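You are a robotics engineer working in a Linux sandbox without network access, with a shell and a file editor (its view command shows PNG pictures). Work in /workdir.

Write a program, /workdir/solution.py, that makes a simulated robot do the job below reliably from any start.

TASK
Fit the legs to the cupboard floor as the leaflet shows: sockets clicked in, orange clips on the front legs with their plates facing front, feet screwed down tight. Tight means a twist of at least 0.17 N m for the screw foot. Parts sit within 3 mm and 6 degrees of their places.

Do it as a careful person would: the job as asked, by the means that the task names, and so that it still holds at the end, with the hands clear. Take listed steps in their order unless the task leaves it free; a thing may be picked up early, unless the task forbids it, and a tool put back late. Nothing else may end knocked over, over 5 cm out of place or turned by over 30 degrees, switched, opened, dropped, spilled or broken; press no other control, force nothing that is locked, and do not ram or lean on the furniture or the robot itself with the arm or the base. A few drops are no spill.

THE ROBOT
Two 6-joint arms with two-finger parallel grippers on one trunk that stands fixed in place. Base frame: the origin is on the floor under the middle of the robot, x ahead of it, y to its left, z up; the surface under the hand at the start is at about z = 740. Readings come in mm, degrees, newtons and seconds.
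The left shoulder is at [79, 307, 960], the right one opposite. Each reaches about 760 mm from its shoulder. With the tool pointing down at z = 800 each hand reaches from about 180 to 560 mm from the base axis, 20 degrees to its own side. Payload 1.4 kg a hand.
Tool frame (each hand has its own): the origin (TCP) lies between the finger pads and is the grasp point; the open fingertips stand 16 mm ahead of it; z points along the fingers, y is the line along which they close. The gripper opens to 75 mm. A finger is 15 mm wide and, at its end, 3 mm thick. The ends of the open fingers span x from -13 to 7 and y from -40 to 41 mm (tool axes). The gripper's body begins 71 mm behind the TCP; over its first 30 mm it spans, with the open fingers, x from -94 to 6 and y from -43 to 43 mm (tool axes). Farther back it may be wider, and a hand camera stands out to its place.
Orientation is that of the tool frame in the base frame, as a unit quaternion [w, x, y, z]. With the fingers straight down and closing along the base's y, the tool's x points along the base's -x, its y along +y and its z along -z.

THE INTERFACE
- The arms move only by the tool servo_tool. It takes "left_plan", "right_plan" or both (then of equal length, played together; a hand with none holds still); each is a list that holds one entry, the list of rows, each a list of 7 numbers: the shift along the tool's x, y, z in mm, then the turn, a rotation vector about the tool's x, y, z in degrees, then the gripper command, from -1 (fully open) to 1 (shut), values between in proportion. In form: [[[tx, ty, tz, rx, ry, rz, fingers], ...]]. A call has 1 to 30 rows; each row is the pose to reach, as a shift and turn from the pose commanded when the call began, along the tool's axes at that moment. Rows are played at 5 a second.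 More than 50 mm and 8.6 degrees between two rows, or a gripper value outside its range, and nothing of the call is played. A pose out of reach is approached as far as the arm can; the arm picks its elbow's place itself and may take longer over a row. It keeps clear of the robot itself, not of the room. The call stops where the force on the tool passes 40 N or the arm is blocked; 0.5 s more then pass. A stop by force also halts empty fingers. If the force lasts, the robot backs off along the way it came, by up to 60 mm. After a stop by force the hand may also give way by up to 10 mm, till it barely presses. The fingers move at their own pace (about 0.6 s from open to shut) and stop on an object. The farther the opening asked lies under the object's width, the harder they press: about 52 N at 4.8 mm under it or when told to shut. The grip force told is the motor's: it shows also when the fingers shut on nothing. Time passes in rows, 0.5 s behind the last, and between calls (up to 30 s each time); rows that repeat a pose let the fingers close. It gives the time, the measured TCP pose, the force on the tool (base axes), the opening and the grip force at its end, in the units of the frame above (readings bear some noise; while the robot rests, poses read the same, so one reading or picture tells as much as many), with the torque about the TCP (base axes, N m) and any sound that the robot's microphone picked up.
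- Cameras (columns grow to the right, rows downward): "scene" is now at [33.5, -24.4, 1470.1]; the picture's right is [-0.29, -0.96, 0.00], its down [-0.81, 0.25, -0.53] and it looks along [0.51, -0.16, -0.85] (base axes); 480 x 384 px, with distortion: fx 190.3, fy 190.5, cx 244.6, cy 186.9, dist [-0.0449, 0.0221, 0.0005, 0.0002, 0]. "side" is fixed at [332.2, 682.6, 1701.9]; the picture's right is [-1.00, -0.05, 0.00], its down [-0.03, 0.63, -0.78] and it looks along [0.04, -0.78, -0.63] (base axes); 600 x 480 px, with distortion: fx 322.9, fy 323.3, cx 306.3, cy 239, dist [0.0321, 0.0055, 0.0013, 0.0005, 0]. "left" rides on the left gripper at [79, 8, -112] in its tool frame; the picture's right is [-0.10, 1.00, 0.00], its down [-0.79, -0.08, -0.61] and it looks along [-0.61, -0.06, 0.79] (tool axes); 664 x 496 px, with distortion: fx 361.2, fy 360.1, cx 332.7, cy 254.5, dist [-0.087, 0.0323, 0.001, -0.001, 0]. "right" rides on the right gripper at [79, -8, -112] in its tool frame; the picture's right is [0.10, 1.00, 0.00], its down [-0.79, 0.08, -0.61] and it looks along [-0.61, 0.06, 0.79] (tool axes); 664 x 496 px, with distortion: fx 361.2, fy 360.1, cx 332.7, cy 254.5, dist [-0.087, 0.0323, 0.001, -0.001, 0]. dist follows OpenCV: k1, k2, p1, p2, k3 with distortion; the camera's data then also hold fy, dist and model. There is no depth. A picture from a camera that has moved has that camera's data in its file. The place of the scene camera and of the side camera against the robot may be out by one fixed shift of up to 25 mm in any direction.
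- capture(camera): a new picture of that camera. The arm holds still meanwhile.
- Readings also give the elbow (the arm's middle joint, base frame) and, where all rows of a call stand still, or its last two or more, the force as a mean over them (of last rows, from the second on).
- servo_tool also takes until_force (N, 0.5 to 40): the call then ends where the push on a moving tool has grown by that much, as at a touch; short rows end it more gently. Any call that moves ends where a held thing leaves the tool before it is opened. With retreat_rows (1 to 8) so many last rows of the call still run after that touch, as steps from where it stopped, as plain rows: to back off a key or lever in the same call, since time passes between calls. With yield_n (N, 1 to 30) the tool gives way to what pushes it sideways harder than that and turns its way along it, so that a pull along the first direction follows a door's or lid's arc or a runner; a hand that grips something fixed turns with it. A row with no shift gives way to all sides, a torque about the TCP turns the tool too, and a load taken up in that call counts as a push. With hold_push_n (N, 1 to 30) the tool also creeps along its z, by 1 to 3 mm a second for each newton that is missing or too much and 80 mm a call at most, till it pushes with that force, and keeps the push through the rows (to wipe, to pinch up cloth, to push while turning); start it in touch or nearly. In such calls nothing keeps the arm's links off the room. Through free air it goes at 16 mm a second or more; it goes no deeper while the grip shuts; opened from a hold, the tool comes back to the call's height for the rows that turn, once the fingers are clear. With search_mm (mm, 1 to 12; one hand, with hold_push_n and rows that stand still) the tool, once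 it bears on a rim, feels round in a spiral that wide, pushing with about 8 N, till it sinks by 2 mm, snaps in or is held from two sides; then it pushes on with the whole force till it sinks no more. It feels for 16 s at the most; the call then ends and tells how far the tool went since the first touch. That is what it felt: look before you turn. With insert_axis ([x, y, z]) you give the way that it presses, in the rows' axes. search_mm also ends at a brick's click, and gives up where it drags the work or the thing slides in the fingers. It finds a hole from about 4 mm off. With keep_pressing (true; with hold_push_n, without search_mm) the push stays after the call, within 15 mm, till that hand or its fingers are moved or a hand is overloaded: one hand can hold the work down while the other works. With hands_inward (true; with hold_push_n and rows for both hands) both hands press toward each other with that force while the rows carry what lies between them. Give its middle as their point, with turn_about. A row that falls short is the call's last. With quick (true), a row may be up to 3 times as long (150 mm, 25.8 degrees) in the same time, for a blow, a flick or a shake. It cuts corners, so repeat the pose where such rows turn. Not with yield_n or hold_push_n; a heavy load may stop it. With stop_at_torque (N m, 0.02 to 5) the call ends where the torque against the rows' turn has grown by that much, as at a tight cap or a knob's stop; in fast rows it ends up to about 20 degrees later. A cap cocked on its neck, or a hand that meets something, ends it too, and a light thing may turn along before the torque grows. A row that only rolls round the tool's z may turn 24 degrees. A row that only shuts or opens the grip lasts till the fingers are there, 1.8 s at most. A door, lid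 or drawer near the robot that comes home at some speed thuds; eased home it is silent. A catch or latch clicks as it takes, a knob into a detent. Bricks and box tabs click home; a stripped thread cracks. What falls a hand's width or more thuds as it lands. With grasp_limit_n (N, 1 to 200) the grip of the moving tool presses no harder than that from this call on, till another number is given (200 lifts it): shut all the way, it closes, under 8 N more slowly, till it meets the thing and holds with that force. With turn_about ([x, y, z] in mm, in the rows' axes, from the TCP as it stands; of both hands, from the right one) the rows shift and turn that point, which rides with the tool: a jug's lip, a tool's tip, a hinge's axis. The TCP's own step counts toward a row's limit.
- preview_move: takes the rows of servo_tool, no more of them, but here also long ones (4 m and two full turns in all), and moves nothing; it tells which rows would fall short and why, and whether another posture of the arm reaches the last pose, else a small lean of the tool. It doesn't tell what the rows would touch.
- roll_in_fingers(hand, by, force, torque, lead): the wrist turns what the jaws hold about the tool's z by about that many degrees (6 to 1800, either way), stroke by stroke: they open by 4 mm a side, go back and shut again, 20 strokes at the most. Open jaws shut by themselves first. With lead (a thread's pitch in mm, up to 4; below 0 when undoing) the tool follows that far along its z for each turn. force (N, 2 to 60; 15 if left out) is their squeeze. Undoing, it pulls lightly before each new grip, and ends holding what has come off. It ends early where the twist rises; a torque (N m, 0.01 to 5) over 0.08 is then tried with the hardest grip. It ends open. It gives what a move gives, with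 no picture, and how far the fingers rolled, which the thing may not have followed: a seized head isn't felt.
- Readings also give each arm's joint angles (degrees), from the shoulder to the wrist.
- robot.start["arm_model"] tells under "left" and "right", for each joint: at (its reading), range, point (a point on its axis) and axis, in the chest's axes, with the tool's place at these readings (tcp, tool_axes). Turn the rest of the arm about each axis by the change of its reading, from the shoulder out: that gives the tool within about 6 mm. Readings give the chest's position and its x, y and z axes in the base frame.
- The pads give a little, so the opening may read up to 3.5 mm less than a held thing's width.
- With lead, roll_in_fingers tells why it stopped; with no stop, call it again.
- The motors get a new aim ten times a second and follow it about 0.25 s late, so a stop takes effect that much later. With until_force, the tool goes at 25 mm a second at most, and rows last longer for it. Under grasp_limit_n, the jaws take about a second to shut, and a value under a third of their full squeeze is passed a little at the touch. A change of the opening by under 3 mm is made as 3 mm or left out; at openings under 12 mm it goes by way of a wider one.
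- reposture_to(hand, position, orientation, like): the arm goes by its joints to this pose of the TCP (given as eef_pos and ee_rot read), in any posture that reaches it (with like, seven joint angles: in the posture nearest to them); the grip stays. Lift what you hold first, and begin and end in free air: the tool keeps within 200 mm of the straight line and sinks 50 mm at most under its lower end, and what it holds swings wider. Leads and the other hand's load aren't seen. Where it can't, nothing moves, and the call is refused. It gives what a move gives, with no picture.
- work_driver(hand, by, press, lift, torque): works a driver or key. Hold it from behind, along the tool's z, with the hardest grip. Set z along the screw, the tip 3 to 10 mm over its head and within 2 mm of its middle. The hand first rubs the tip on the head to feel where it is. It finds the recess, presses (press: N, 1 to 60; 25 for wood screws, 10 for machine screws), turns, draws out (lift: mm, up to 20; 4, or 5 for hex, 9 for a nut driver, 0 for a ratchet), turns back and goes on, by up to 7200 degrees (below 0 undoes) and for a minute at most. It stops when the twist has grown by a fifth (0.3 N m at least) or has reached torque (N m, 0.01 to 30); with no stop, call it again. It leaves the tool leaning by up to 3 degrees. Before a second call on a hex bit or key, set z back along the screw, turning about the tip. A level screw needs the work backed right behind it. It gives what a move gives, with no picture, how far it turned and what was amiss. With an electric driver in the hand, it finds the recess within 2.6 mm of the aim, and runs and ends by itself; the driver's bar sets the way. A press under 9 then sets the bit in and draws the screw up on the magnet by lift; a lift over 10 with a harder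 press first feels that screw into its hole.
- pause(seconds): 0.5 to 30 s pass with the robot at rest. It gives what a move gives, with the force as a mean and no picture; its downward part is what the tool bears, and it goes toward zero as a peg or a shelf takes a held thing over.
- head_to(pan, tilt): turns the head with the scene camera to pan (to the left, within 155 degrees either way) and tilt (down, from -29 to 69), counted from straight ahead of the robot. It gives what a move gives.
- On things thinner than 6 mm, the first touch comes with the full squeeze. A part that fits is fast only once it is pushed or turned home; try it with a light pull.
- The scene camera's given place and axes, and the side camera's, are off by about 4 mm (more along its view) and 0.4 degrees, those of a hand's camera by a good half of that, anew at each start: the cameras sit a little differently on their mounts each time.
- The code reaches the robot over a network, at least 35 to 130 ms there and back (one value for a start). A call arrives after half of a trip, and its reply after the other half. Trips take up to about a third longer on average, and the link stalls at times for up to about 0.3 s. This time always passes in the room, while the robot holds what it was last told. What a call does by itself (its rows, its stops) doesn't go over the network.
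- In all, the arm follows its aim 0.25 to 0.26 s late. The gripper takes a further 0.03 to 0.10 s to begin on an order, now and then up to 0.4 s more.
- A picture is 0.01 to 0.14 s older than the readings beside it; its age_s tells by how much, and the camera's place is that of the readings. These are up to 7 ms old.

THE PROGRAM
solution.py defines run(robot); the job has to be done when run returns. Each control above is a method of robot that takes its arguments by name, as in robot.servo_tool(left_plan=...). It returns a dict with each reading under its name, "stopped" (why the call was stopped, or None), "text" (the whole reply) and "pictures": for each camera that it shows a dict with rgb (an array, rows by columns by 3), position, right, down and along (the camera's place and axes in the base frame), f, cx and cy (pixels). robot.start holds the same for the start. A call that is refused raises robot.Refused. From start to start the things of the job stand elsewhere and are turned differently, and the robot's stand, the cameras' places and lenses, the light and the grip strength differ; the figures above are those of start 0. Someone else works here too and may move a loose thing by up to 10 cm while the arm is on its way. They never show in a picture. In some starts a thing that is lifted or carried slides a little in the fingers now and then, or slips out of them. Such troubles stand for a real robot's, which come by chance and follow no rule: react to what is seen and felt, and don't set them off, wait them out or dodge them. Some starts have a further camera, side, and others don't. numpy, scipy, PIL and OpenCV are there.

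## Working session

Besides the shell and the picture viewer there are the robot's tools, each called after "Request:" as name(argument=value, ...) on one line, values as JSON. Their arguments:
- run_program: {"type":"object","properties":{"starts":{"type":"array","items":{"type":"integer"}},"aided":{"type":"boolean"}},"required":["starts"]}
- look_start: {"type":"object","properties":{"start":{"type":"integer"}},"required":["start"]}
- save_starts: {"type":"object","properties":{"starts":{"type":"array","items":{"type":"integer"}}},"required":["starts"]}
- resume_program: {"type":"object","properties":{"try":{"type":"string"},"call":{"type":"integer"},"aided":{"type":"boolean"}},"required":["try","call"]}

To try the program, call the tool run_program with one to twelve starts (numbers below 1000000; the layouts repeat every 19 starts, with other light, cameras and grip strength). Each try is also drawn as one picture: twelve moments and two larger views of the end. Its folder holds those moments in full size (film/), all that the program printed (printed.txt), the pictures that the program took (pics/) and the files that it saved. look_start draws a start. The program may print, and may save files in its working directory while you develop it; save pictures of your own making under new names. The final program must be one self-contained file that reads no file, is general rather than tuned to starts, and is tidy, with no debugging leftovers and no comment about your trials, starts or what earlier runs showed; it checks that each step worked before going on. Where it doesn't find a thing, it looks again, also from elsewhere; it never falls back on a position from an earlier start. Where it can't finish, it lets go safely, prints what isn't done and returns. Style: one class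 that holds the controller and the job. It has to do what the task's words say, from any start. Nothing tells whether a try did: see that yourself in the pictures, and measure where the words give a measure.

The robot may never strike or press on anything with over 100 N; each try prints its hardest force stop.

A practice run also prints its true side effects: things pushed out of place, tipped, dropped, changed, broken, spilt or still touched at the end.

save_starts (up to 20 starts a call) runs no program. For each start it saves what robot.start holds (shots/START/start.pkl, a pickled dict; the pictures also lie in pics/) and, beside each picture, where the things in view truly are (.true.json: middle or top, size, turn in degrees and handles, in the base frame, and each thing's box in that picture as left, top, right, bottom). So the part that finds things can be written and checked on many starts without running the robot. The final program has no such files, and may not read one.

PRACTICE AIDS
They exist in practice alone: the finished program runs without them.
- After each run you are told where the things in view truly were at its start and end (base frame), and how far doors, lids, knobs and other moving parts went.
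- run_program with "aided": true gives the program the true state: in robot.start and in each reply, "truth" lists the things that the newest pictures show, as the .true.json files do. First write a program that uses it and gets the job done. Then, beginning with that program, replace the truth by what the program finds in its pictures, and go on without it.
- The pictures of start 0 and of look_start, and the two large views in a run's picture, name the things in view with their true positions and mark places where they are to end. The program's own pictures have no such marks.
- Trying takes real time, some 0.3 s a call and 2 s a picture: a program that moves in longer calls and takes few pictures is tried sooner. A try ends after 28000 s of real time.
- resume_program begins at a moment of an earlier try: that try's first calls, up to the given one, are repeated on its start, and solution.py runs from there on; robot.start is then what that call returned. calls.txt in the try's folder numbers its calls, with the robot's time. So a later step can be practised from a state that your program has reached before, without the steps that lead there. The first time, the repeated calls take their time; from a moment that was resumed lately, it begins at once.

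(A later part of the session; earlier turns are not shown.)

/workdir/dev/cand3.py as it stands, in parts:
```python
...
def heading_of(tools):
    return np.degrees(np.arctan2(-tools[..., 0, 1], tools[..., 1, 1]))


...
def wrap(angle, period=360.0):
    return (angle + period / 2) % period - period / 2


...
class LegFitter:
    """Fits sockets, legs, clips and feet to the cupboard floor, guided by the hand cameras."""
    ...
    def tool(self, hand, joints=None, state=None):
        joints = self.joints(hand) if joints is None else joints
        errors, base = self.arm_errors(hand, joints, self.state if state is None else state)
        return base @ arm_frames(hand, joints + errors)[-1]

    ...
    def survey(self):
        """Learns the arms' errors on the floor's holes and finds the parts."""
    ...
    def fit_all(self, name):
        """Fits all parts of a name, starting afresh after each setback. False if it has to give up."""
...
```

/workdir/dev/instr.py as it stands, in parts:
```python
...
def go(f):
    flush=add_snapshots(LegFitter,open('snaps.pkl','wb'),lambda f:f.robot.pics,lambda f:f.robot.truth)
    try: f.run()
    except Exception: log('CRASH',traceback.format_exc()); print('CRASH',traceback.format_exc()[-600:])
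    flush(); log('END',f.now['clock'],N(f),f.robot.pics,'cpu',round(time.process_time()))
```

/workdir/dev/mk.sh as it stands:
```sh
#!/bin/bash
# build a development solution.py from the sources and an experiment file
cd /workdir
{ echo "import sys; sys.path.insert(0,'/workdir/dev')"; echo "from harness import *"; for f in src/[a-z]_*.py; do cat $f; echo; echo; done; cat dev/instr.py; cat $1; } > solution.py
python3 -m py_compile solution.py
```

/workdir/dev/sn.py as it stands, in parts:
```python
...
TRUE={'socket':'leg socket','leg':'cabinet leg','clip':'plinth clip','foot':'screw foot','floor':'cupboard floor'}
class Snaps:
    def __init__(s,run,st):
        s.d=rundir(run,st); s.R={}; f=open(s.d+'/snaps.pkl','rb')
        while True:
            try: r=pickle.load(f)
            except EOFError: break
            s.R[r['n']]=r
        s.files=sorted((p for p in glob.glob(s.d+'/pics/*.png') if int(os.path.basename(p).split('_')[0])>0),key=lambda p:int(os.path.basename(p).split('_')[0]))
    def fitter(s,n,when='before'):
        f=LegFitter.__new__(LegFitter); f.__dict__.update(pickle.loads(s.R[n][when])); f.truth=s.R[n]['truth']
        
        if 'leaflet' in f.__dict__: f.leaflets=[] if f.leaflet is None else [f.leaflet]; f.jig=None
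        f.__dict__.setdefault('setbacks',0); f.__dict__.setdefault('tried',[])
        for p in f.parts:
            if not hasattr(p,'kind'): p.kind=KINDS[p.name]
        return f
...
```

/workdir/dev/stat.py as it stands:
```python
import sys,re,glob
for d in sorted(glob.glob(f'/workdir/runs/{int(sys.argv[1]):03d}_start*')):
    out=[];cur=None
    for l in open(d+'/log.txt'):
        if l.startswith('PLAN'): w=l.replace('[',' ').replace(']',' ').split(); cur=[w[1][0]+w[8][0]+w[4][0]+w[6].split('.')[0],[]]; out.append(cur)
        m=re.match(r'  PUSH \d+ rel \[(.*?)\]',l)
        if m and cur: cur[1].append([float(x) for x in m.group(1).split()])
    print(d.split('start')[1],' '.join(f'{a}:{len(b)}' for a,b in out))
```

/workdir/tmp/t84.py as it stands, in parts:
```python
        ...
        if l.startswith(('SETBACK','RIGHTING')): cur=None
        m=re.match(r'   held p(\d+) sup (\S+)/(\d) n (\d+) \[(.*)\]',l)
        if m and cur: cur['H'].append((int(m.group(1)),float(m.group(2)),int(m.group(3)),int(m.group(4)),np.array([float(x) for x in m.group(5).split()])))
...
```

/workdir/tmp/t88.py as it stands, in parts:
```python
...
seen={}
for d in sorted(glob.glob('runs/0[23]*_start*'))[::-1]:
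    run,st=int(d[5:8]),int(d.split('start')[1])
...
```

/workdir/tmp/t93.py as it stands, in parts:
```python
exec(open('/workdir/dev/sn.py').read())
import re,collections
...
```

Request:
run_program(starts=[300,301,302,303,304,305,306,307,308,309,310,315])

```text
start 300: the program ran to its end; ended at 1259 s after 875 calls; force stops 0; side effects: none; picture: runs/038_start300/film.png
truly, at the start (base frame, mm): cupboard floor middle [420.0, -8.0, 749.0], turned -89.0 degrees; cabinet leg middle [293.0, -226.0, 786.0], turned -106.0 degrees; cabinet leg middle [356.0, -213.0, 786.0], turned -117.0 degrees; cabinet leg middle [448.0, -223.0, 786.0], turned -72.0 degrees; cabinet leg middle [508.0, -196.0, 786.0], turned -94.0 degrees; plinth clip middle [346.0, -317.0, 748.0], turned -63.0 degrees; plinth clip middle [515.0, -291.0, 748.0], turned -119.0 degrees; leg socket middle [257.0, 215.0, 757.0], turned -69.0 degrees; screw foot middle [265.0, 321.0, 756.0], turned -16.0 degrees; leg socket middle [349.0, 208.0, 757.0], turned -97.0 degrees; screw foot middle [348.0, 294.0, 756.0], turned 147.0 degrees; leg socket middle [440.0, 223.0, 757.0], turned 114.0 degrees; screw foot middle [498.0, 309.0, 756.0], turned -77.0 degrees; leg socket middle [607.0, 189.0, 757.0], turned -47.0 degrees; screw foot middle [635.0, 307.0, 756.0], turned 165.0 degrees; cupboard legs leaflet middle [710.0, -100.0, 873.0], turned -88.0 degrees
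truly, at the end (base frame, mm): cupboard floor middle [421.0, -8.0, 749.0], turned -89.0 degrees; cabinet leg middle [347.0, -115.0, 809.0], turned -180.0 degrees; cabinet leg middle [343.0, 95.0, 809.0], turned -90.0 degrees; cabinet leg middle [507.0, -111.0, 809.0], turned -90.0 degrees; cabinet leg middle [503.0, 99.0, 809.0], turned -90.0 degrees; plinth clip middle [340.0, -115.0, 807.0], turned -89.0 degrees; plinth clip middle [335.0, 95.0, 807.0], turned -89.0 degrees; leg socket middle [507.0, -111.0, 766.0], turned -179.0 degrees; screw foot middle [503.0, 99.0, 848.0], turned 91.0 degrees; leg socket middle [343.0, 95.0, 765.0], turned -89.0 degrees; screw foot middle [343.0, 95.0, 848.0], turned 109.0 degrees; leg socket middle [503.0, 99.0, 765.0], turned 91.0 degrees; screw foot middle [347.0, -115.0, 848.0], turned -139.0 degrees; leg socket middle [347.0, -115.0, 765.0], turned -89.0 degrees; screw foot middle [506.0, -111.0, 848.0], turned 116.0 degrees; star knob middle [336.0, 490.0, 832.0], turned -90.0 degrees
Trying again: the leg would not go in.
Trying again: a foot is not where it was.
All legs are fitted.

start 301: the program ran to its end; ended at 1283 s after 876 calls; force stops 0; side effects: none; picture: runs/038_start301/film.png
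truly, at the start (base frame, mm): cupboard floor middle [480.0, 24.0, 749.0], turned -93.0 degrees; cabinet leg middle [346.0, -190.0, 786.0], turned -81.0 degrees; cabinet leg middle [456.0, -179.0, 786.0], turned -87.0 degrees; cabinet leg middle [540.0, -172.0, 786.0], turned -75.0 degrees; cabinet leg middle [605.0, -210.0, 786.0], turned -100.0 degrees; plinth clip middle [435.0, -263.0, 748.0], turned -55.0 degrees; plinth clip middle [541.0, -241.0, 748.0], turned -111.0 degrees; leg socket middle [354.0, 229.0, 757.0], turned -96.0 degrees; screw foot middle [334.0, 321.0, 756.0], turned -86.0 degrees; leg socket middle [457.0, 245.0, 757.0], turned 171.0 degrees; screw foot middle [365.0, 387.0, 756.0], turned 31.0 degrees; leg socket middle [539.0, 227.0, 757.0], turned -94.0 degrees; screw foot middle [532.0, 363.0, 756.0], turned 13.0 degrees; leg socket middle [658.0, 257.0, 757.0], turned -50.0 degrees; screw foot middle [637.0, 354.0, 756.0], turned -131.0 degrees; star knob middle [436.0, 540.0, 832.0], turned -90.0 degrees
truly, at the end (base frame, mm): cupboard floor middle [480.0, 24.0, 749.0], turned -93.0 degrees; cabinet leg middle [570.0, 124.0, 809.0], turned -4.0 degrees; cabinet leg middle [399.0, -77.0, 809.0], turned -94.0 degrees; cabinet leg middle [410.0, 133.0, 809.0], turned -4.0 degrees; cabinet leg middle [558.0, -86.0, 809.0], turned -95.0 degrees; plinth clip middle [391.0, -77.0, 807.0], turned -94.0 degrees; plinth clip middle [402.0, 133.0, 807.0], turned -94.0 degrees; leg socket middle [559.0, -85.0, 766.0], turned 177.0 degrees; screw foot middle [410.0, 133.0, 848.0], turned -121.0 degrees; leg socket middle [399.0, -77.0, 765.0], turned 87.0 degrees; screw foot middle [399.0, -77.0, 848.0], turned -94.0 degrees; leg socket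 middle [410.0, 133.0, 765.0], turned -93.0 degrees; screw foot middle [570.0, 123.0, 848.0], turned -22.0 degrees; leg socket middle [569.0, 124.0, 766.0], turned -93.0 degrees; screw foot middle [558.0, -86.0, 848.0], turned -169.0 degrees; star knob middle [436.0, 540.0, 832.0], turned -90.0 degrees
Trying again: a foot is not where it was.
All legs are fitted.

start 302: the program ran to its end; ended at 1105 s after 718 calls; force stops 0; side effects: none; picture: runs/038_start302/film.png
truly, at the start (base frame, mm): cupboard floor middle [319.0, -8.0, 749.0], turned -85.0 degrees; cabinet leg middle [233.0, -224.0, 786.0], turned -92.0 degrees; cabinet leg middle [297.0, -211.0, 786.0], turned -76.0 degrees; cabinet leg middle [406.0, -207.0, 786.0], turned -77.0 degrees; cabinet leg middle [502.0, -150.0, 786.0], turned -69.0 degrees; plinth clip middle [273.0, -319.0, 748.0], turned -67.0 degrees; plinth clip middle [388.0, -302.0, 748.0], turned -147.0 degrees; leg socket middle [215.0, 198.0, 757.0], turned -96.0 degrees; screw foot middle [244.0, 289.0, 756.0], turned 130.0 degrees; leg socket middle [313.0, 203.0, 757.0], turned -89.0 degrees; screw foot middle [379.0, 306.0, 756.0], turned 178.0 degrees; leg socket middle [386.0, 202.0, 757.0], turned -89.0 degrees; screw foot middle [584.0, 209.0, 756.0], turned -117.0 degrees; leg socket middle [468.0, 213.0, 757.0], turned -22.0 degrees; screw foot middle [593.0, 350.0, 756.0], turned -127.0 degrees; star knob middle [286.0, 490.0, 832.0], turned -90.0 degrees
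truly, at the end (base frame, mm): cupboard floor middle [319.0, -8.0, 749.0], turned -85.0 degrees; cabinet leg middle [252.0, -119.0, 809.0], turned 4.0 degrees; cabinet leg middle [235.0, 90.0, 809.0], turned -86.0 degrees; cabinet leg middle [411.0, -106.0, 809.0], turned -86.0 degrees; cabinet leg middle [395.0, 103.0, 809.0], turned 3.0 degrees; plinth clip middle [245.0, -119.0, 807.0], turned -87.0 degrees; plinth clip middle [227.0, 90.0, 807.0], turned -86.0 degrees; leg socket middle [235.0, 90.0, 765.0], turned -85.0 degrees; screw foot middle [235.0, 90.0, 848.0], turned 141.0 degrees; leg socket middle [395.0, 103.0, 766.0], turned -85.0 degrees; screw foot middle [395.0, 103.0, 848.0], turned 141.0 degrees; leg socket middle [252.0, -119.0, 765.0], turned -175.0 degrees; screw foot middle [252.0, -119.0, 848.0], turned -170.0 degrees; leg socket middle [412.0, -106.0, 766.0], turned -85.0 degrees; screw foot middle [411.0, -106.0, 848.0], turned -177.0 degrees; star knob middle [286.0, 490.0, 832.0], turned -90.0 degrees
All legs are fitted.

start 303: the program ran to its end; ended at 1196 s after 812 calls; force stops 0; side effects: none; picture: runs/038_start303/film.png
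truly, at the start (base frame, mm): cupboard floor middle [487.0, -20.0, 749.0], turned -88.0 degrees; cabinet leg middle [359.0, -214.0, 786.0], turned -85.0 degrees; cabinet leg middle [460.0, -218.0, 786.0], turned -91.0 degrees; cabinet leg middle [541.0, -221.0, 786.0], turned -78.0 degrees; cabinet leg middle [603.0, -216.0, 786.0], turned -50.0 degrees; plinth clip middle [348.0, -292.0, 748.0], turned -40.0 degrees; plinth clip middle [601.0, -296.0, 748.0], turned -123.0 degrees; leg socket middle [340.0, 224.0, 757.0], turned -108.0 degrees; screw foot middle [359.0, 312.0, 756.0], turned 20.0 degrees; leg socket middle [430.0, 199.0, 757.0], turned -91.0 degrees; screw foot middle [448.0, 272.0, 756.0], turned -93.0 degrees; leg socket middle [506.0, 197.0, 757.0], turned -90.0 degrees; screw foot middle [509.0, 345.0, 756.0], turned -97.0 degrees; leg socket middle [601.0, 184.0, 757.0], turned -177.0 degrees; screw foot middle [598.0, 289.0, 756.0], turned -67.0 degrees; star knob middle [436.0, 490.0, 832.0], turned -90.0 degrees
truly, at the end (base frame, mm): cupboard floor middle [487.0, -20.0, 749.0], turned -89.0 degrees; cabinet leg middle [570.0, 87.0, 809.0], turned -90.0 degrees; cabinet leg middle [414.0, -126.0, 809.0], turned -90.0 degrees; cabinet leg middle [575.0, -123.0, 809.0], turned -89.0 degrees; cabinet leg middle [409.0, 83.0, 809.0], turned 0.0 degrees; plinth clip middle [407.0, -127.0, 807.0], turned -87.0 degrees; plinth clip middle [402.0, 83.0, 807.0], turned -90.0 degrees; leg socket middle [575.0, -123.0, 766.0], turned -179.0 degrees; screw foot middle [575.0, -123.0, 848.0], turned -13.0 degrees; leg socket middle [409.0, 83.0, 765.0], turned -89.0 degrees; screw foot middle [414.0, -126.0, 848.0], turned -149.0 degrees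; leg socket middle [415.0, -127.0, 765.0], turned -89.0 degrees; screw foot middle [409.0, 83.0, 848.0], turned -98.0 degrees; leg socket middle [569.0, 87.0, 766.0], turned -179.0 degrees; screw foot middle [570.0, 87.0, 848.0], turned -88.0 degrees; star knob middle [436.0, 490.0, 832.0], turned -90.0 degrees
All legs are fitted.

start 304: the program ran to its end; ended at 1228 s after 793 calls; force stops 0; side effects: none; picture: runs/038_start304/film.png
truly, at the start (base frame, mm): cupboard floor middle [453.0, -126.0, 749.0], turned -9.0 degrees; cabinet leg middle [295.0, -362.0, 786.0], turned -77.0 degrees; cabinet leg middle [411.0, -320.0, 786.0], turned -78.0 degrees; cabinet leg middle [485.0, -320.0, 786.0], turned -76.0 degrees; cabinet leg middle [559.0, -349.0, 786.0], turned -68.0 degrees; plinth clip middle [363.0, -406.0, 748.0], turned -86.0 degrees; plinth clip middle [442.0, -418.0, 748.0], turned -133.0 degrees; leg socket middle [326.0, 128.0, 757.0], turned -91.0 degrees; screw foot middle [544.0, 156.0, 756.0], turned 21.0 degrees; leg socket middle [401.0, 74.0, 757.0], turned -102.0 degrees; screw foot middle [437.0, 151.0, 756.0], turned 74.0 degrees; leg socket middle [486.0, 73.0, 757.0], turned -76.0 degrees; screw foot middle [692.0, 97.0, 756.0], turned 54.0 degrees; leg socket middle [579.0, 76.0, 757.0], turned -97.0 degrees; screw foot middle [517.0, 264.0, 756.0], turned 35.0 degrees; star knob middle [386.0, 390.0, 832.0], turned -90.0 degrees
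truly, at the end (base frame, mm): cupboard floor middle [454.0, -125.0, 749.0], turned -9.0 degrees; cabinet leg middle [338.0, -183.0, 809.0], turned -10.0 degrees; cabinet leg middle [363.0, -25.0, 809.0], turned -10.0 degrees; cabinet leg middle [546.0, -216.0, 809.0], turned -100.0 degrees; cabinet leg middle [571.0, -58.0, 809.0], turned -10.0 degrees; plinth clip middle [337.0, -190.0, 807.0], turned -12.0 degrees; plinth clip middle [544.0, -224.0, 807.0], turned -12.0 degrees; leg socket middle [545.0, -216.0, 765.0], turned -99.0 degrees; screw foot middle [338.0, -183.0, 848.0], turned -27.0 degrees; leg socket middle [571.0, -59.0, 766.0], turned -99.0 degrees; screw foot middle [546.0, -216.0, 848.0], turned 35.0 degrees; leg socket middle [364.0, -25.0, 766.0], turned -99.0 degrees; screw foot middle [572.0, -58.0, 848.0], turned 36.0 degrees; leg socket middle [338.0, -183.0, 765.0], turned -99.0 degrees; screw foot middle [363.0, -25.0, 848.0], turned -7.0 degrees; star knob middle [386.0, 390.0, 832.0], turned -90.0 degrees
All legs are fitted.

start 305: the program ran to its end; ended at 1127 s after 751 calls; force stops 0; side effects: none; picture: runs/038_start305/film.png
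truly, at the start (base frame, mm): cupboard floor middle [356.0, 87.0, 749.0], turned -13.0 degrees; cabinet leg middle [193.0, -142.0, 786.0], turned -55.0 degrees; cabinet leg middle [278.0, -112.0, 786.0], turned -102.0 degrees; cabinet leg middle [362.0, -107.0, 786.0], turned -84.0 degrees; cabinet leg middle [486.0, -165.0, 786.0], turned -70.0 degrees; plinth clip middle [278.0, -182.0, 748.0], turned -81.0 degrees; plinth clip middle [399.0, -176.0, 748.0], turned -146.0 degrees; leg socket middle [224.0, 316.0, 757.0], turned -90.0 degrees; screw foot middle [229.0, 395.0, 756.0], turned -164.0 degrees; leg socket middle [308.0, 291.0, 757.0], turned -97.0 degrees; screw foot middle [442.0, 402.0, 756.0], turned -98.0 degrees; leg socket middle [397.0, 288.0, 757.0], turned -90.0 degrees; screw foot middle [339.0, 394.0, 756.0], turned 139.0 degrees; leg socket middle [528.0, 309.0, 757.0], turned -89.0 degrees; screw foot middle [584.0, 397.0, 756.0], turned 105.0 degrees; star knob middle [286.0, 590.0, 832.0], turned -90.0 degrees
truly, at the end (base frame, mm): cupboard floor middle [357.0, 88.0, 749.0], turned -13.0 degrees; cabinet leg middle [238.0, 37.0, 809.0], turned -104.0 degrees; cabinet leg middle [477.0, 148.0, 809.0], turned -14.0 degrees; cabinet leg middle [443.0, -9.0, 809.0], turned -104.0 degrees; cabinet leg middle [272.0, 193.0, 809.0], turned -14.0 degrees; plinth clip middle [236.0, 29.0, 807.0], turned -14.0 degrees; plinth clip middle [441.0, -16.0, 807.0], turned -13.0 degrees; leg socket middle [238.0, 37.0, 765.0], turned -13.0 degrees; screw foot middle [272.0, 193.0, 848.0], turned -101.0 degrees; leg socket middle [272.0, 193.0, 766.0], turned 167.0 degrees; screw foot middle [477.0, 148.0, 848.0], turned -136.0 degrees; leg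 socket middle [443.0, -9.0, 765.0], turned -103.0 degrees; screw foot middle [238.0, 37.0, 848.0], turned 59.0 degrees; leg socket middle [477.0, 148.0, 766.0], turned -103.0 degrees; screw foot middle [443.0, -9.0, 848.0], turned 47.0 degrees; star knob middle [286.0, 590.0, 832.0], turned -90.0 degrees
All legs are fitted.

start 306: the program ran to its end; ended at 1201 s after 768 calls; force stops 0; side effects: none; picture: runs/038_start306/film.png
truly, at the start (base frame, mm): cupboard floor middle [327.0, -108.0, 749.0], turned -86.0 degrees; cabinet leg middle [204.0, -326.0, 786.0], turned -94.0 degrees; cabinet leg middle [337.0, -324.0, 786.0], turned -78.0 degrees; cabinet leg middle [405.0, -312.0, 786.0], turned 31.0 degrees; cabinet leg middle [514.0, -268.0, 786.0], turned -52.0 degrees; plinth clip middle [241.0, -412.0, 748.0], turned -72.0 degrees; plinth clip middle [419.0, -399.0, 748.0], turned -140.0 degrees; leg socket middle [214.0, 133.0, 757.0], turned -88.0 degrees; screw foot middle [210.0, 216.0, 756.0], turned 87.0 degrees; leg socket middle [309.0, 101.0, 757.0], turned -106.0 degrees; screw foot middle [333.0, 216.0, 756.0], turned -79.0 degrees; leg socket middle [384.0, 125.0, 757.0], turned -91.0 degrees; screw foot middle [606.0, 156.0, 756.0], turned 102.0 degrees; leg socket middle [494.0, 135.0, 757.0], turned -56.0 degrees; screw foot middle [436.0, 277.0, 756.0], turned 55.0 degrees; cupboard legs leaflet middle [674.0, -166.0, 873.0], turned -91.0 degrees
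truly, at the end (base frame, mm): cupboard floor middle [327.0, -108.0, 749.0], turned -86.0 degrees; cabinet leg middle [259.0, -218.0, 809.0], turned 92.0 degrees; cabinet leg middle [419.0, -207.0, 809.0], turned -87.0 degrees; cabinet leg middle [245.0, -8.0, 809.0], turned 93.0 degrees; cabinet leg middle [404.0, 3.0, 809.0], turned 3.0 degrees; plinth clip middle [251.0, -219.0, 807.0], turned -85.0 degrees; plinth clip middle [237.0, -9.0, 807.0], turned -86.0 degrees; leg socket middle [245.0, -8.0, 765.0], turned -86.0 degrees; screw foot middle [245.0, -8.0, 848.0], turned 151.0 degrees; leg socket middle [419.0, -207.0, 766.0], turned -176.0 degrees; screw foot middle [419.0, -207.0, 848.0], turned -126.0 degrees; leg socket middle [405.0, 3.0, 766.0], turned -86.0 degrees; screw foot middle [259.0, -218.0, 848.0], turned 43.0 degrees; leg socket middle [259.0, -218.0, 766.0], turned -86.0 degrees; screw foot middle [404.0, 3.0, 848.0], turned 11.0 degrees; star knob middle [286.0, 390.0, 832.0], turned -90.0 degrees
Trying again: a socket is not where it was.
All legs are fitted.

start 307: the program ran to its end; ended at 1183 s after 765 calls; force stops 0; side effects: none; picture: runs/038_start307/film.png
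truly, at the start (base frame, mm): cupboard floor middle [356.0, -118.0, 749.0], turned -88.0 degrees; cabinet leg middle [278.0, -317.0, 786.0], turned -101.0 degrees; cabinet leg middle [356.0, -321.0, 786.0], turned -92.0 degrees; cabinet leg middle [439.0, -315.0, 786.0], turned -87.0 degrees; cabinet leg middle [525.0, -363.0, 786.0], turned -49.0 degrees; plinth clip middle [281.0, -388.0, 748.0], turned -82.0 degrees; plinth clip middle [378.0, -391.0, 748.0], turned -147.0 degrees; leg socket middle [252.0, 112.0, 757.0], turned -97.0 degrees; screw foot middle [351.0, 196.0, 756.0], turned -6.0 degrees; leg socket middle [364.0, 97.0, 757.0], turned 176.0 degrees; screw foot middle [264.0, 209.0, 756.0], turned 8.0 degrees; leg socket middle [441.0, 94.0, 757.0], turned -83.0 degrees; screw foot middle [680.0, 139.0, 756.0], turned 111.0 degrees; leg socket middle [518.0, 128.0, 757.0], turned -80.0 degrees; screw foot middle [522.0, 211.0, 756.0], turned 112.0 degrees; star knob middle [336.0, 390.0, 832.0], turned -90.0 degrees
truly, at the end (base frame, mm): cupboard floor middle [356.0, -118.0, 749.0], turned -88.0 degrees; cabinet leg middle [284.0, -226.0, 809.0], turned -89.0 degrees; cabinet leg middle [444.0, -220.0, 809.0], turned -89.0 degrees; cabinet leg middle [437.0, -10.0, 809.0], turned 0.0 degrees; plinth clip middle [277.0, -226.0, 807.0], turned -89.0 degrees; plinth clip middle [270.0, -16.0, 807.0], turned -89.0 degrees; leg socket middle [284.0, -226.0, 765.0], turned -88.0 degrees; screw foot middle [277.0, -16.0, 848.0], turned -41.0 degrees; leg socket middle [444.0, -220.0, 766.0], turned 92.0 degrees; screw foot middle [444.0, -220.0, 848.0], turned -65.0 degrees; leg socket middle [277.0, -16.0, 765.0], turned -178.0 degrees;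 screw foot middle [284.0, -226.0, 848.0], turned 83.0 degrees; leg socket middle [437.0, -10.0, 765.0], turned -88.0 degrees; screw foot middle [437.0, -10.0, 848.0], turned 79.0 degrees; star knob middle [336.0, 390.0, 832.0], turned -90.0 degrees; bridge bar middle [361.0, 390.0, 816.0], turned -90.0 degrees
Trying again: a socket is not where it was.
All legs are fitted.

start 308: the program ran to its end; ended at 1182 s after 747 calls; force stops 0; side effects: none; picture: runs/038_start308/film.png
truly, at the start (base frame, mm): cupboard floor middle [346.0, 35.0, 749.0], turned -90.0 degrees; cabinet leg middle [227.0, -155.0, 786.0], turned -74.0 degrees; cabinet leg middle [292.0, -184.0, 786.0], turned -89.0 degrees; cabinet leg middle [407.0, -154.0, 786.0], turned -75.0 degrees; cabinet leg middle [480.0, -190.0, 786.0], turned -9.0 degrees; plinth clip middle [279.0, -252.0, 748.0], turned -51.0 degrees; plinth clip middle [394.0, -245.0, 748.0], turned -136.0 degrees; leg socket middle [208.0, 260.0, 757.0], turned -102.0 degrees; screw foot middle [181.0, 341.0, 756.0], turned 106.0 degrees; leg socket middle [294.0, 257.0, 757.0], turned -78.0 degrees; screw foot middle [350.0, 386.0, 756.0], turned 51.0 degrees; leg socket middle [382.0, 298.0, 757.0], turned -101.0 degrees; screw foot middle [563.0, 321.0, 756.0], turned 3.0 degrees; leg socket middle [491.0, 238.0, 757.0], turned 24.0 degrees; screw foot middle [467.0, 439.0, 756.0], turned -134.0 degrees; cupboard legs leaflet middle [677.0, -53.0, 873.0], turned -85.0 degrees
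truly, at the end (base frame, mm): cupboard floor middle [346.0, 35.0, 749.0], turned -90.0 degrees; cabinet leg middle [431.0, 139.0, 809.0], turned -91.0 degrees; cabinet leg middle [270.0, -70.0, 809.0], turned -1.0 degrees; cabinet leg middle [271.0, 140.0, 809.0], turned -1.0 degrees; cabinet leg middle [430.0, -71.0, 809.0], turned -2.0 degrees; plinth clip middle [263.0, -70.0, 807.0], turned -90.0 degrees; plinth clip middle [263.0, 140.0, 807.0], turned -90.0 degrees; leg socket middle [271.0, 140.0, 765.0], turned -90.0 degrees; screw foot middle [271.0, 140.0, 848.0], turned -171.0 degrees; leg socket middle [431.0, 139.0, 765.0], turned 0.0 degrees; screw foot middle [270.0, -70.0, 848.0], turned -101.0 degrees; leg socket middle [270.0, -70.0, 765.0], turned 180.0 degrees; screw foot middle [430.0, -71.0, 848.0], turned -50.0 degrees; leg socket middle [430.0, -71.0, 765.0], turned 0.0 degrees; screw foot middle [431.0, 139.0, 848.0], turned -179.0 degrees; star knob middle [286.0, 540.0, 832.0], turned -90.0 degrees
Trying again: a foot is not where it was.
All legs are fitted.

start 309: the program ran to its end; ended at 1206 s after 753 calls; force stops 0; side effects: none; picture: runs/038_start309/film.png
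truly, at the start (base frame, mm): cupboard floor middle [345.0, -15.0, 749.0], turned -90.0 degrees; cabinet leg middle [202.0, -270.0, 786.0], turned -68.0 degrees; cabinet leg middle [269.0, -206.0, 786.0], turned -83.0 degrees; cabinet leg middle [396.0, -211.0, 786.0], turned -80.0 degrees; cabinet leg middle [497.0, -207.0, 786.0], turned -45.0 degrees; plinth clip middle [299.0, -294.0, 748.0], turned -80.0 degrees; plinth clip middle [489.0, -302.0, 748.0], turned -122.0 degrees; leg socket middle [221.0, 217.0, 757.0], turned -166.0 degrees; screw foot middle [201.0, 301.0, 756.0], turned 140.0 degrees; leg socket middle [311.0, 233.0, 757.0], turned -92.0 degrees; screw foot middle [458.0, 382.0, 756.0], turned -25.0 degrees; leg socket middle [387.0, 214.0, 757.0], turned -110.0 degrees; screw foot middle [360.0, 317.0, 756.0], turned 136.0 degrees; leg socket middle [473.0, 245.0, 757.0], turned -79.0 degrees; screw foot middle [621.0, 296.0, 756.0], turned -51.0 degrees; cupboard legs leaflet middle [639.0, -70.0, 873.0], turned -89.0 degrees
truly, at the end (base frame, mm): cupboard floor middle [346.0, -15.0, 749.0], turned -90.0 degrees; cabinet leg middle [270.0, -120.0, 809.0], turned 179.0 degrees; cabinet leg middle [430.0, 90.0, 809.0], turned -1.0 degrees; cabinet leg middle [430.0, -120.0, 809.0], turned -91.0 degrees; cabinet leg middle [270.0, 90.0, 809.0], turned -1.0 degrees; plinth clip middle [263.0, -120.0, 807.0], turned -90.0 degrees; plinth clip middle [262.0, 90.0, 807.0], turned -89.0 degrees; leg socket middle [270.0, 90.0, 765.0], turned 90.0 degrees; screw foot middle [270.0, 90.0, 848.0], turned -154.0 degrees; leg socket middle [430.0, 90.0, 765.0], turned -90.0 degrees; screw foot middle [270.0, -120.0, 848.0], turned -97.0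 degrees; leg socket middle [270.0, -120.0, 766.0], turned 180.0 degrees; screw foot middle [430.0, 90.0, 848.0], turned 144.0 degrees; leg socket middle [430.0, -120.0, 766.0], turned -90.0 degrees; screw foot middle [430.0, -120.0, 848.0], turned -99.0 degrees; star knob middle [286.0, 490.0, 832.0], turned -90.0 degrees
Trying again: a foot is not where it was.
All legs are fitted.

start 310: the program ran to its end; ended at 1181 s after 758 calls; force stops 0; side effects: none; picture: runs/038_start310/film.png
truly, at the start (base frame, mm): cupboard floor middle [406.0, 30.0, 749.0], turned -85.0 degrees; cabinet leg middle [310.0, -208.0, 786.0], turned -87.0 degrees; cabinet leg middle [395.0, -179.0, 786.0], turned -87.0 degrees; cabinet leg middle [601.0, -97.0, 786.0], turned -49.0 degrees; cabinet leg middle [602.0, -163.0, 786.0], turned -41.0 degrees; plinth clip middle [381.0, -245.0, 748.0], turned -74.0 degrees; plinth clip middle [481.0, -261.0, 748.0], turned -122.0 degrees; leg socket middle [303.0, 255.0, 757.0], turned -109.0 degrees; screw foot middle [295.0, 359.0, 756.0], turned 161.0 degrees; leg socket middle [390.0, 254.0, 757.0], turned 139.0 degrees; screw foot middle [380.0, 332.0, 756.0], turned -93.0 degrees; leg socket middle [471.0, 291.0, 757.0], turned -96.0 degrees; screw foot middle [526.0, 420.0, 756.0], turned 19.0 degrees; leg socket middle [575.0, 281.0, 757.0], turned -104.0 degrees; screw foot middle [687.0, 404.0, 756.0], turned 127.0 degrees; star knob middle [386.0, 540.0, 832.0], turned -90.0 degrees
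truly, at the end (base frame, mm): cupboard floor middle [407.0, 30.0, 749.0], turned -85.0 degrees; cabinet leg middle [481.0, 142.0, 809.0], turned -86.0 degrees; cabinet leg middle [341.0, -82.0, 809.0], turned -86.0 degrees; cabinet leg middle [501.0, -67.0, 809.0], turned -86.0 degrees; cabinet leg middle [322.0, 128.0, 809.0], turned 4.0 degrees; plinth clip middle [334.0, -82.0, 807.0], turned -85.0 degrees; plinth clip middle [314.0, 127.0, 807.0], turned -84.0 degrees; leg socket middle [322.0, 128.0, 765.0], turned -85.0 degrees; screw foot middle [322.0, 128.0, 848.0], turned 30.0 degrees; leg socket middle [341.0, -81.0, 765.0], turned 95.0 degrees; screw foot middle [481.0, 142.0, 848.0], turned -121.0 degrees; leg socket middle [481.0, 142.0, 766.0], turned -85.0 degrees; screw foot middle [341.0, -82.0, 848.0], turned -51.0 degrees; leg socket middle [501.0, -67.0, 765.0], turned -175.0 degrees; screw foot middle [501.0, -67.0, 848.0], turned 84.0 degrees; star knob middle [386.0, 540.0, 832.0], turned -90.0 degrees
All legs are fitted.

start 315: the program ran to its end; ended at 1274 s after 822 calls; force stops 0; side effects: none; picture: runs/038_start315/film.png
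truly, at the start (base frame, mm): cupboard floor middle [453.0, 26.0, 749.0], turned 7.0 degrees; cabinet leg middle [274.0, -181.0, 786.0], turned -76.0 degrees; cabinet leg middle [379.0, -175.0, 786.0], turned -86.0 degrees; cabinet leg middle [481.0, -167.0, 786.0], turned -78.0 degrees; cabinet leg middle [588.0, -170.0, 786.0], turned -84.0 degrees; plinth clip middle [388.0, -246.0, 748.0], turned -96.0 degrees; plinth clip middle [548.0, -243.0, 748.0], turned -106.0 degrees; leg socket middle [277.0, 225.0, 757.0], turned -94.0 degrees; screw foot middle [328.0, 310.0, 756.0], turned -150.0 degrees; leg socket middle [411.0, 246.0, 757.0], turned -91.0 degrees; screw foot middle [605.0, 396.0, 756.0], turned -19.0 degrees; leg socket middle [497.0, 264.0, 757.0], turned -83.0 degrees; screw foot middle [526.0, 377.0, 756.0], turned -78.0 degrees; leg socket middle [574.0, 249.0, 757.0], turned -88.0 degrees; screw foot middle [672.0, 277.0, 756.0], turned -58.0 degrees; star knob middle [386.0, 540.0, 832.0], turned -90.0 degrees
truly, at the end (base frame, mm): cupboard floor middle [453.0, 27.0, 749.0], turned 7.0 degrees; cabinet leg middle [546.0, 124.0, 809.0], turned 7.0 degrees; cabinet leg middle [338.0, 97.0, 809.0], turned -83.0 degrees; cabinet leg middle [358.0, -62.0, 809.0], turned -83.0 degrees; cabinet leg middle [567.0, -35.0, 809.0], turned -83.0 degrees; plinth clip middle [359.0, -69.0, 807.0], turned 9.0 degrees; plinth clip middle [567.0, -42.0, 807.0], turned 6.0 degrees; leg socket middle [567.0, -35.0, 765.0], turned -83.0 degrees; screw foot middle [338.0, 97.0, 848.0], turned 150.0 degrees; leg socket middle [358.0, -62.0, 765.0], turned -173.0 degrees; screw foot middle [546.0, 124.0, 848.0], turned -48.0 degrees; leg socket middle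 [338.0, 97.0, 765.0], turned -83.0 degrees; screw foot middle [358.0, -62.0, 848.0], turned -130.0 degrees; leg socket middle [546.0, 124.0, 766.0], turned -83.0 degrees; screw foot middle [567.0, -35.0, 848.0], turned -82.0 degrees; star knob middle [386.0, 540.0, 832.0], turned -90.0 degrees
Trying again: the fingers missed a socket.
Trying again: the fingers missed a socket.
All legs are fitted.
```

```bash
cd /workdir && cp dev/cand3.py dev/fallback3.py && cat > dev/x11.py <<'E'
def run(robot):
    f=LegFitter(Rec(robot))
    f.run=lambda: f.survey() and f.fit_all('socket') and f.fit_all('leg')
    run_=f.run; del f.run
    LegFitter.run=lambda s: run_()
    go(f)
E
dev/mk.sh dev/x11.py
```

```text
(no output)
```

Request:
run_program(starts=[300,315], aided=true)

```text
start 300: the program ran to its end; ended at 394 s after 311 calls; force stops 0; side effects: none; picture: runs/039_start300/film.png
truly, at the start (base frame, mm): cupboard floor middle [420.0, -8.0, 749.0], turned -89.0 degrees; cabinet leg middle [293.0, -226.0, 786.0], turned -106.0 degrees; cabinet leg middle [356.0, -213.0, 786.0], turned -117.0 degrees; cabinet leg middle [448.0, -223.0, 786.0], turned -72.0 degrees; cabinet leg middle [508.0, -196.0, 786.0], turned -94.0 degrees; plinth clip middle [346.0, -317.0, 748.0], turned -63.0 degrees; plinth clip middle [515.0, -291.0, 748.0], turned -119.0 degrees; leg socket middle [257.0, 215.0, 757.0], turned -69.0 degrees; screw foot middle [265.0, 321.0, 756.0], turned -16.0 degrees; leg socket middle [349.0, 208.0, 757.0], turned -97.0 degrees; screw foot middle [348.0, 294.0, 756.0], turned 147.0 degrees; leg socket middle [440.0, 223.0, 757.0], turned 114.0 degrees; screw foot middle [498.0, 309.0, 756.0], turned -77.0 degrees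; leg socket middle [607.0, 189.0, 757.0], turned -47.0 degrees; screw foot middle [635.0, 307.0, 756.0], turned 165.0 degrees; cupboard legs leaflet middle [710.0, -100.0, 873.0], turned -88.0 degrees
truly, at the end (base frame, mm): cupboard floor middle [420.0, -9.0, 749.0], turned -89.0 degrees; cabinet leg middle [348.0, -116.0, 809.0], turned -179.0 degrees; cabinet leg middle [343.0, 95.0, 809.0], turned -89.0 degrees; cabinet leg middle [507.0, -111.0, 809.0], turned -88.0 degrees; cabinet leg middle [502.0, 98.0, 809.0], turned -88.0 degrees; plinth clip middle [346.0, -317.0, 748.0], turned -63.0 degrees; plinth clip middle [515.0, -291.0, 748.0], turned -119.0 degrees; leg socket middle [508.0, -111.0, 765.0], turned -179.0 degrees; leg socket middle [342.0, 95.0, 766.0], turned -89.0 degrees; screw foot middle [348.0, 294.0, 756.0], turned 147.0 degrees; leg socket middle [502.0, 99.0, 765.0], turned 91.0 degrees; screw foot middle [498.0, 309.0, 756.0], turned -77.0 degrees; leg socket middle [348.0, -116.0, 766.0], turned -89.0 degrees; screw foot middle [635.0, 307.0, 756.0], turned 165.0 degrees; star knob middle [336.0, 490.0, 832.0], turned -90.0 degrees; bridge bar middle [361.0, 490.0, 816.0], turned -90.0 degrees

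start 315: the program ran to its end; ended at 397 s after 287 calls; force stops 0; side effects: none; picture: runs/039_start315/film.png
truly, at the start (base frame, mm): cupboard floor middle [453.0, 26.0, 749.0], turned 7.0 degrees; cabinet leg middle [274.0, -181.0, 786.0], turned -76.0 degrees; cabinet leg middle [379.0, -175.0, 786.0], turned -86.0 degrees; cabinet leg middle [481.0, -167.0, 786.0], turned -78.0 degrees; cabinet leg middle [588.0, -170.0, 786.0], turned -84.0 degrees; plinth clip middle [388.0, -246.0, 748.0], turned -96.0 degrees; plinth clip middle [548.0, -243.0, 748.0], turned -106.0 degrees; leg socket middle [277.0, 225.0, 757.0], turned -94.0 degrees; screw foot middle [328.0, 310.0, 756.0], turned -150.0 degrees; leg socket middle [411.0, 246.0, 757.0], turned -91.0 degrees; screw foot middle [605.0, 396.0, 756.0], turned -19.0 degrees; leg socket middle [497.0, 264.0, 757.0], turned -83.0 degrees; screw foot middle [526.0, 377.0, 756.0], turned -78.0 degrees; leg socket middle [574.0, 249.0, 757.0], turned -88.0 degrees; screw foot middle [672.0, 277.0, 756.0], turned -58.0 degrees; star knob middle [386.0, 540.0, 832.0], turned -90.0 degrees
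truly, at the end (base frame, mm): cupboard floor middle [453.0, 27.0, 749.0], turned 7.0 degrees; cabinet leg middle [546.0, 124.0, 809.0], turned 7.0 degrees; cabinet leg middle [338.0, 97.0, 809.0], turned -83.0 degrees; cabinet leg middle [358.0, -61.0, 809.0], turned -83.0 degrees; cabinet leg middle [567.0, -35.0, 809.0], turned -82.0 degrees; plinth clip middle [388.0, -246.0, 748.0], turned -96.0 degrees; plinth clip middle [548.0, -243.0, 748.0], turned -106.0 degrees; leg socket middle [567.0, -35.0, 766.0], turned -173.0 degrees; screw foot middle [328.0, 310.0, 756.0], turned -150.0 degrees; leg socket middle [358.0, -62.0, 766.0], turned -173.0 degrees; screw foot middle [605.0, 396.0, 756.0], turned -19.0 degrees; leg socket middle [338.0, 97.0, 765.0], turned -83.0 degrees; screw foot middle [526.0, 377.0, 756.0], turned -78.0 degrees; leg socket middle [546.0, 124.0, 765.0], turned -83.0 degrees; screw foot middle [672.0, 277.0, 756.0], turned -58.0 degrees; cupboard legs leaflet middle [769.0, -50.0, 873.0], turned -100.0 degrees
Trying again: the fingers missed a socket.
```

```bash
cd /workdir && python3 dev/stat.py 39; grep -hE "SETBACK" runs/039_*/log.txt
```

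```text
300 s2l-20:2 s0l-15:2 s1l-25:6 s3r-25:1 l2r-35:2 l0r-20:1 l3r-20:2 l1r-15:1
315 s0l-20:1 s2l-20:1 s3l-25:1 s1r-25:0 s1r-30:3 l0r-20:1 l2r-20:1 l3l-30:2 l1r-30:1
SETBACK the fingers missed a socket # 120 p 38 176.7
```

```bash
cd /workdir && sed -n '/PLAN socket.*-> 1/,/INSPECT/p' runs/039_start300/log.txt | grep -E "PUSH|held|measure" | cut -c1-150; head -c 600 runs/038_start300/calls.txt; grep -n capture runs/038_start300/calls.txt | sed -n 44,75p | cut -c1-60 | tr '\n' ';'
```

```text
   held p34 sup 0.82/4 n 177 [ 1.5  0.1 -0.4  0.   0.2 -0.  -0.2]
   held p35 sup 0.94/1 n 131 [ 0.3 -0.1 -0.4 -0.1  0.1  0.1  0.2]
   measure p35 l sup 0.92 n 373 surprise 1.8 [ 0.1 -0.9 -0.9  0.   0.2 -0.1]
   held p36 sup 0.86/4 n 166 [-0.1  0.   0.1  0.   0.1 -0.  -0.1]
   measure p36 l sup 1.00 n 316 surprise 1.4 [ 0.9  0.1  0.5  0.  -0.1 -0. ]
  PUSH 22 rel [1.5 0.9 8.9] yaw 0.3 tilt 0.4 snap # 124
  PUSH 22 rel [ 2.  -0.1  8.8] yaw -0.1 tilt 0.3 snap # 132
  PUSH 22 rel [2.  2.2 9. ] yaw -0.1 tilt 0.6 snap # 136
   held p37 sup 0.93/1 n 162 [-0.1 -0.1  0.1  0.   0.9 -0.  -0.4]
   measure p37 l sup 0.97 n 332 surprise 1.7 [-1.   0.5 -0.3 -0.   0.   0.2]
  PUSH 22 rel [-1.1 -0.1  9.2] yaw 0.4 tilt 0.1 snap # 147
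  PUSH 22 rel [ 0.1 -1.   9.1] yaw -0.0 tilt 0.1 snap # 155
  PUSH 22 rel [ 0.6 -2.  -0.5] yaw 0.1 tilt 0.5 snap # 158
   measure p38 l sup 1.00 n 327 surprise 1.2 [ 1.  -0.1 -0.1  0.   0.  -0. ]
1 3.0 s servo_tool
2 6.4 s servo_tool
3 9.6 s servo_tool
4 9.7 s capture
5 12.8 s servo_tool
6 12.9 s capture
7 15.2 s servo_tool
8 16.7 s servo_tool
9 16.8 s capture
10 18.9 s servo_tool
11 18.9 s capture
12 21.8 s servo_tool
13 21.9 s capture
14 25.1 s servo_tool
15 25.2 s capture
16 27.7 s servo_tool
17 29.6 s servo_tool
18 29.6 s capture
19 31.7 s servo_tool
20 31.8 s capture
21 33.8 s servo_tool
22 34.6 s servo_tool
23 34.7 s capture
24 37.2 s servo_tool
25 38.0 s servo_tool
26 38.0 s capture
27 39.7 s servo_tool
28 39.8 s capture
29 41.9 s servo_tool
30 45.0 s servo_tool
31 45.1 s captur167:167 230.3 s capture;170:170 235.1 s capture;172:172 236.4 s capture;175:175 238.3 s capture;194:194 255.9 s capture;217:217 276.7 s capture;240:240 297.6 s capture;260:260 318.2 s capture;269:269 338.4 s capture;273:273 343.3 s capture;276:276 345.8 s capture;278:278 347.6 s capture;283:283 351.1 s capture;289:289 357.5 s capture;293:293 367.7 s capture;297:297 372.7 s capture;300:300 377.6 s capture;302:302 379.0 s capture;304:304 380.3 s capture;311:311 387.5 s capture;313:313 392.7 s capture;318:318 398.5 s capture;321:321 402.6 s capture;323:323 404.0 s capture;327:327 406.7 s capture;336:336 415.5 s capture;339:339 421.0 s capture;343:343 425.9 s capture;347:347 431.2 s capture;349:349 432.6 s capture;353:353 435.3 s capture;361:361 443.3 s capture;
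```

```bash
cd /workdir && cat tmp/t80.py; ls runs/038_start300/pics | sed -n 1,6p; ls runs/038_start300/film
```

```text
import glob,json,os,sys
from PIL import Image, ImageDraw
d=f'/workdir/runs/{int(sys.argv[1]):03d}_start{sys.argv[2]}'; t0,t1=float(sys.argv[3]),float(sys.argv[4]); w=int(sys.argv[5]) if len(sys.argv)>5 else 266; h=w*496//664; k=1330//w
calls=[l.split() for l in open(d+'/calls.txt')]
caps=[(int(c[0]),float(c[1])) for c in calls if c[3]=='capture']
fs=sorted((p for p in glob.glob(d+'/pics/*.png') if int(os.path.basename(p).split('_')[0])>0),key=lambda p:int(os.path.basename(p).split('_')[0]))
sel=[(c,f) for c,f in zip(caps,fs) if t0<c[1]<t1]
W=Image.new('RGB',(k*w,((len(sel)+k-1)//k)*h))
for i,(c,f) in enumerate(sel):
    im=Image.open(f).convert('RGB').rotate(180).resize((w,h)); ImageDraw.Draw(im).text((3,3),str(c),fill=(255,0,0)); W.paste(im,((i%k)*w,(i//k)*h))
W.save('/workdir/tmp/a.png')
000_left.json
000_left.png
000_right.json
000_right.png
000_scene.json
000_scene.png
00_0s.png
01_37s.png
02_95s.png
03_156s.png
04_217s.png
05_299s.png
06_414s.png
07_569s.png
08_745s.png
09_921s.png
10_1077s.png
11_1259s.png
```

```bash
cd /workdir && python3 tmp/t80.py 38 300 234 352 443
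```

```text
(no output)
```

View /workdir/tmp/a.png

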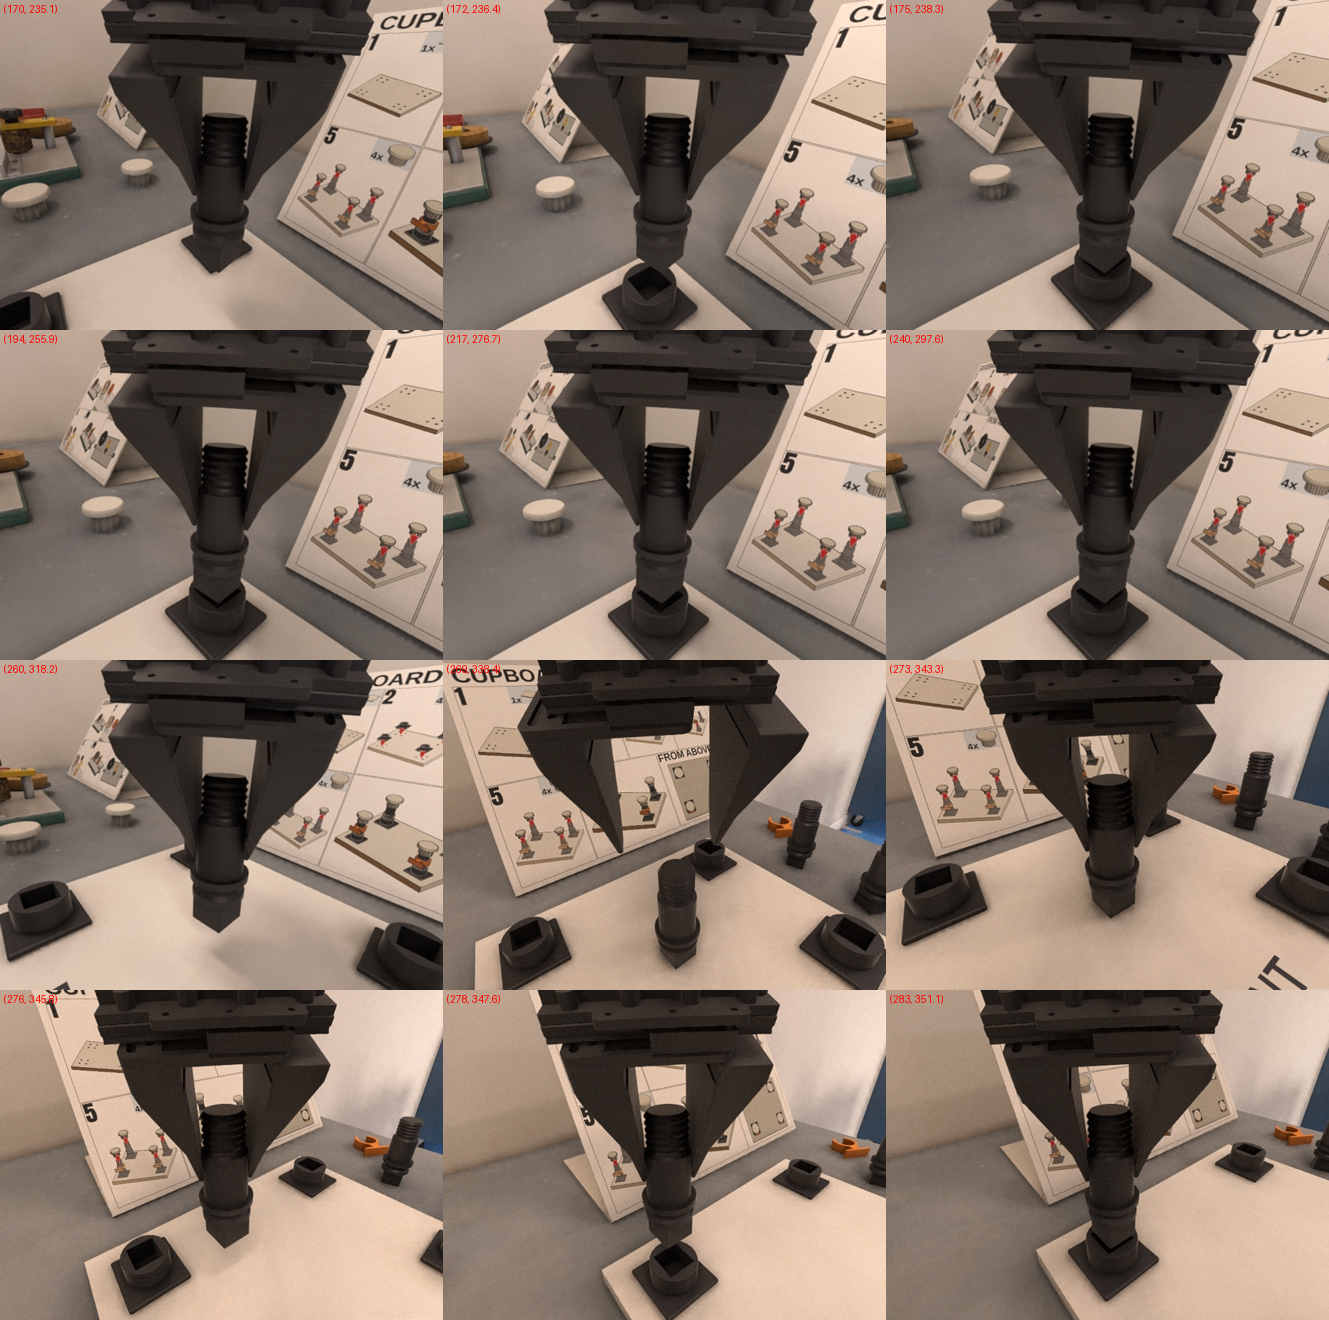

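```bash
cd /workdir && cat > tmp/t94.py <<'E'
exec(open('/workdir/dev/sn.py').read())
import re,collections
out=[]
for d in sorted(glob.glob('runs/0[23]*_start*')):
    if not os.path.exists(d+'/snaps.pkl'): continue
    try: S=Snaps(int(d[5:8]),int(d.split('start')[1]))
    except Exception: continue
    cur=None
    for l in open(d+'/log.txt'):
        if l.startswith('PLAN'):
            w=l.replace('[',' ').replace(']',' ').split(); cur=dict(d=d[5:],h=float(w[5]),p=w[6],c=w[8],n=0,pic=None,P=[]) if w[1]=='leg' and w[8]!='None' else None
            if cur: out.append(cur)
        if not cur: continue
        m=re.match(r'   held p(\d+)',l)
        if m and cur['n']==0: cur['pic']=int(m.group(1))
        m=re.match(r'  PUSH \d+ rel \[(.*?)\]',l)
        if m:
            if cur['n']==0 and cur['pic'] in S.R and S.R[cur['pic']]['truth']:
                T=S.R[cur['pic']]['truth']; legs=[x for x in T if x['name']==TRUE['leg']]; fl=[x for x in T if x['name']==TRUE['floor']]
                if legs and fl:
                    lg=max(legs,key=lambda x:x['centre'][2]); cur['err']=wrap(lg['yaw']-fl[0]['yaw'],90); cur['tilt']=lg['tilt']; cur['view']=wrap(cur['h'],90)
                    f=S.fitter(cur['pic'],'after'); h=S.R[cur['pic']]['hand']; t=f.tool(h,S.R[cur['pic']]['joints']); cur['view']=wrap(heading_of(t)-fl[0]['yaw'],90)
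            cur['n']+=1; cur['P'].append([float(x) for x in m.group(1).split()])
        if l.startswith(('SETBACK','  INSPECT')): cur=None
out=[o for o in out if 'err' in o]
for e in sorted({abs(o['err']) for o in out}): print(e,sorted(collections.Counter(o['n'] for o in out if abs(o['err'])==e).items()))
for o in out:
    if abs(o['err'])>=3 or o['n']>=4: print(o['d'],o['p'],o['c'],'view',round(o['view']),'err',o['err'],o['tilt'],o['n'],o['P'][-1])
E
python3 tmp/t94.py
```

```text
0.0 [(1, 114), (2, 6)]
1.0 [(1, 55), (2, 4), (4, 1), (6, 1)]
2.0 [(1, 5)]
036_start201 -30 3 view -8 err -1.0 2 4 [2.0, 1.0, 3.1]
036_start208 -30 3 view 12 err 1.0 2 6 [-0.4, 1.4, 0.2]
```

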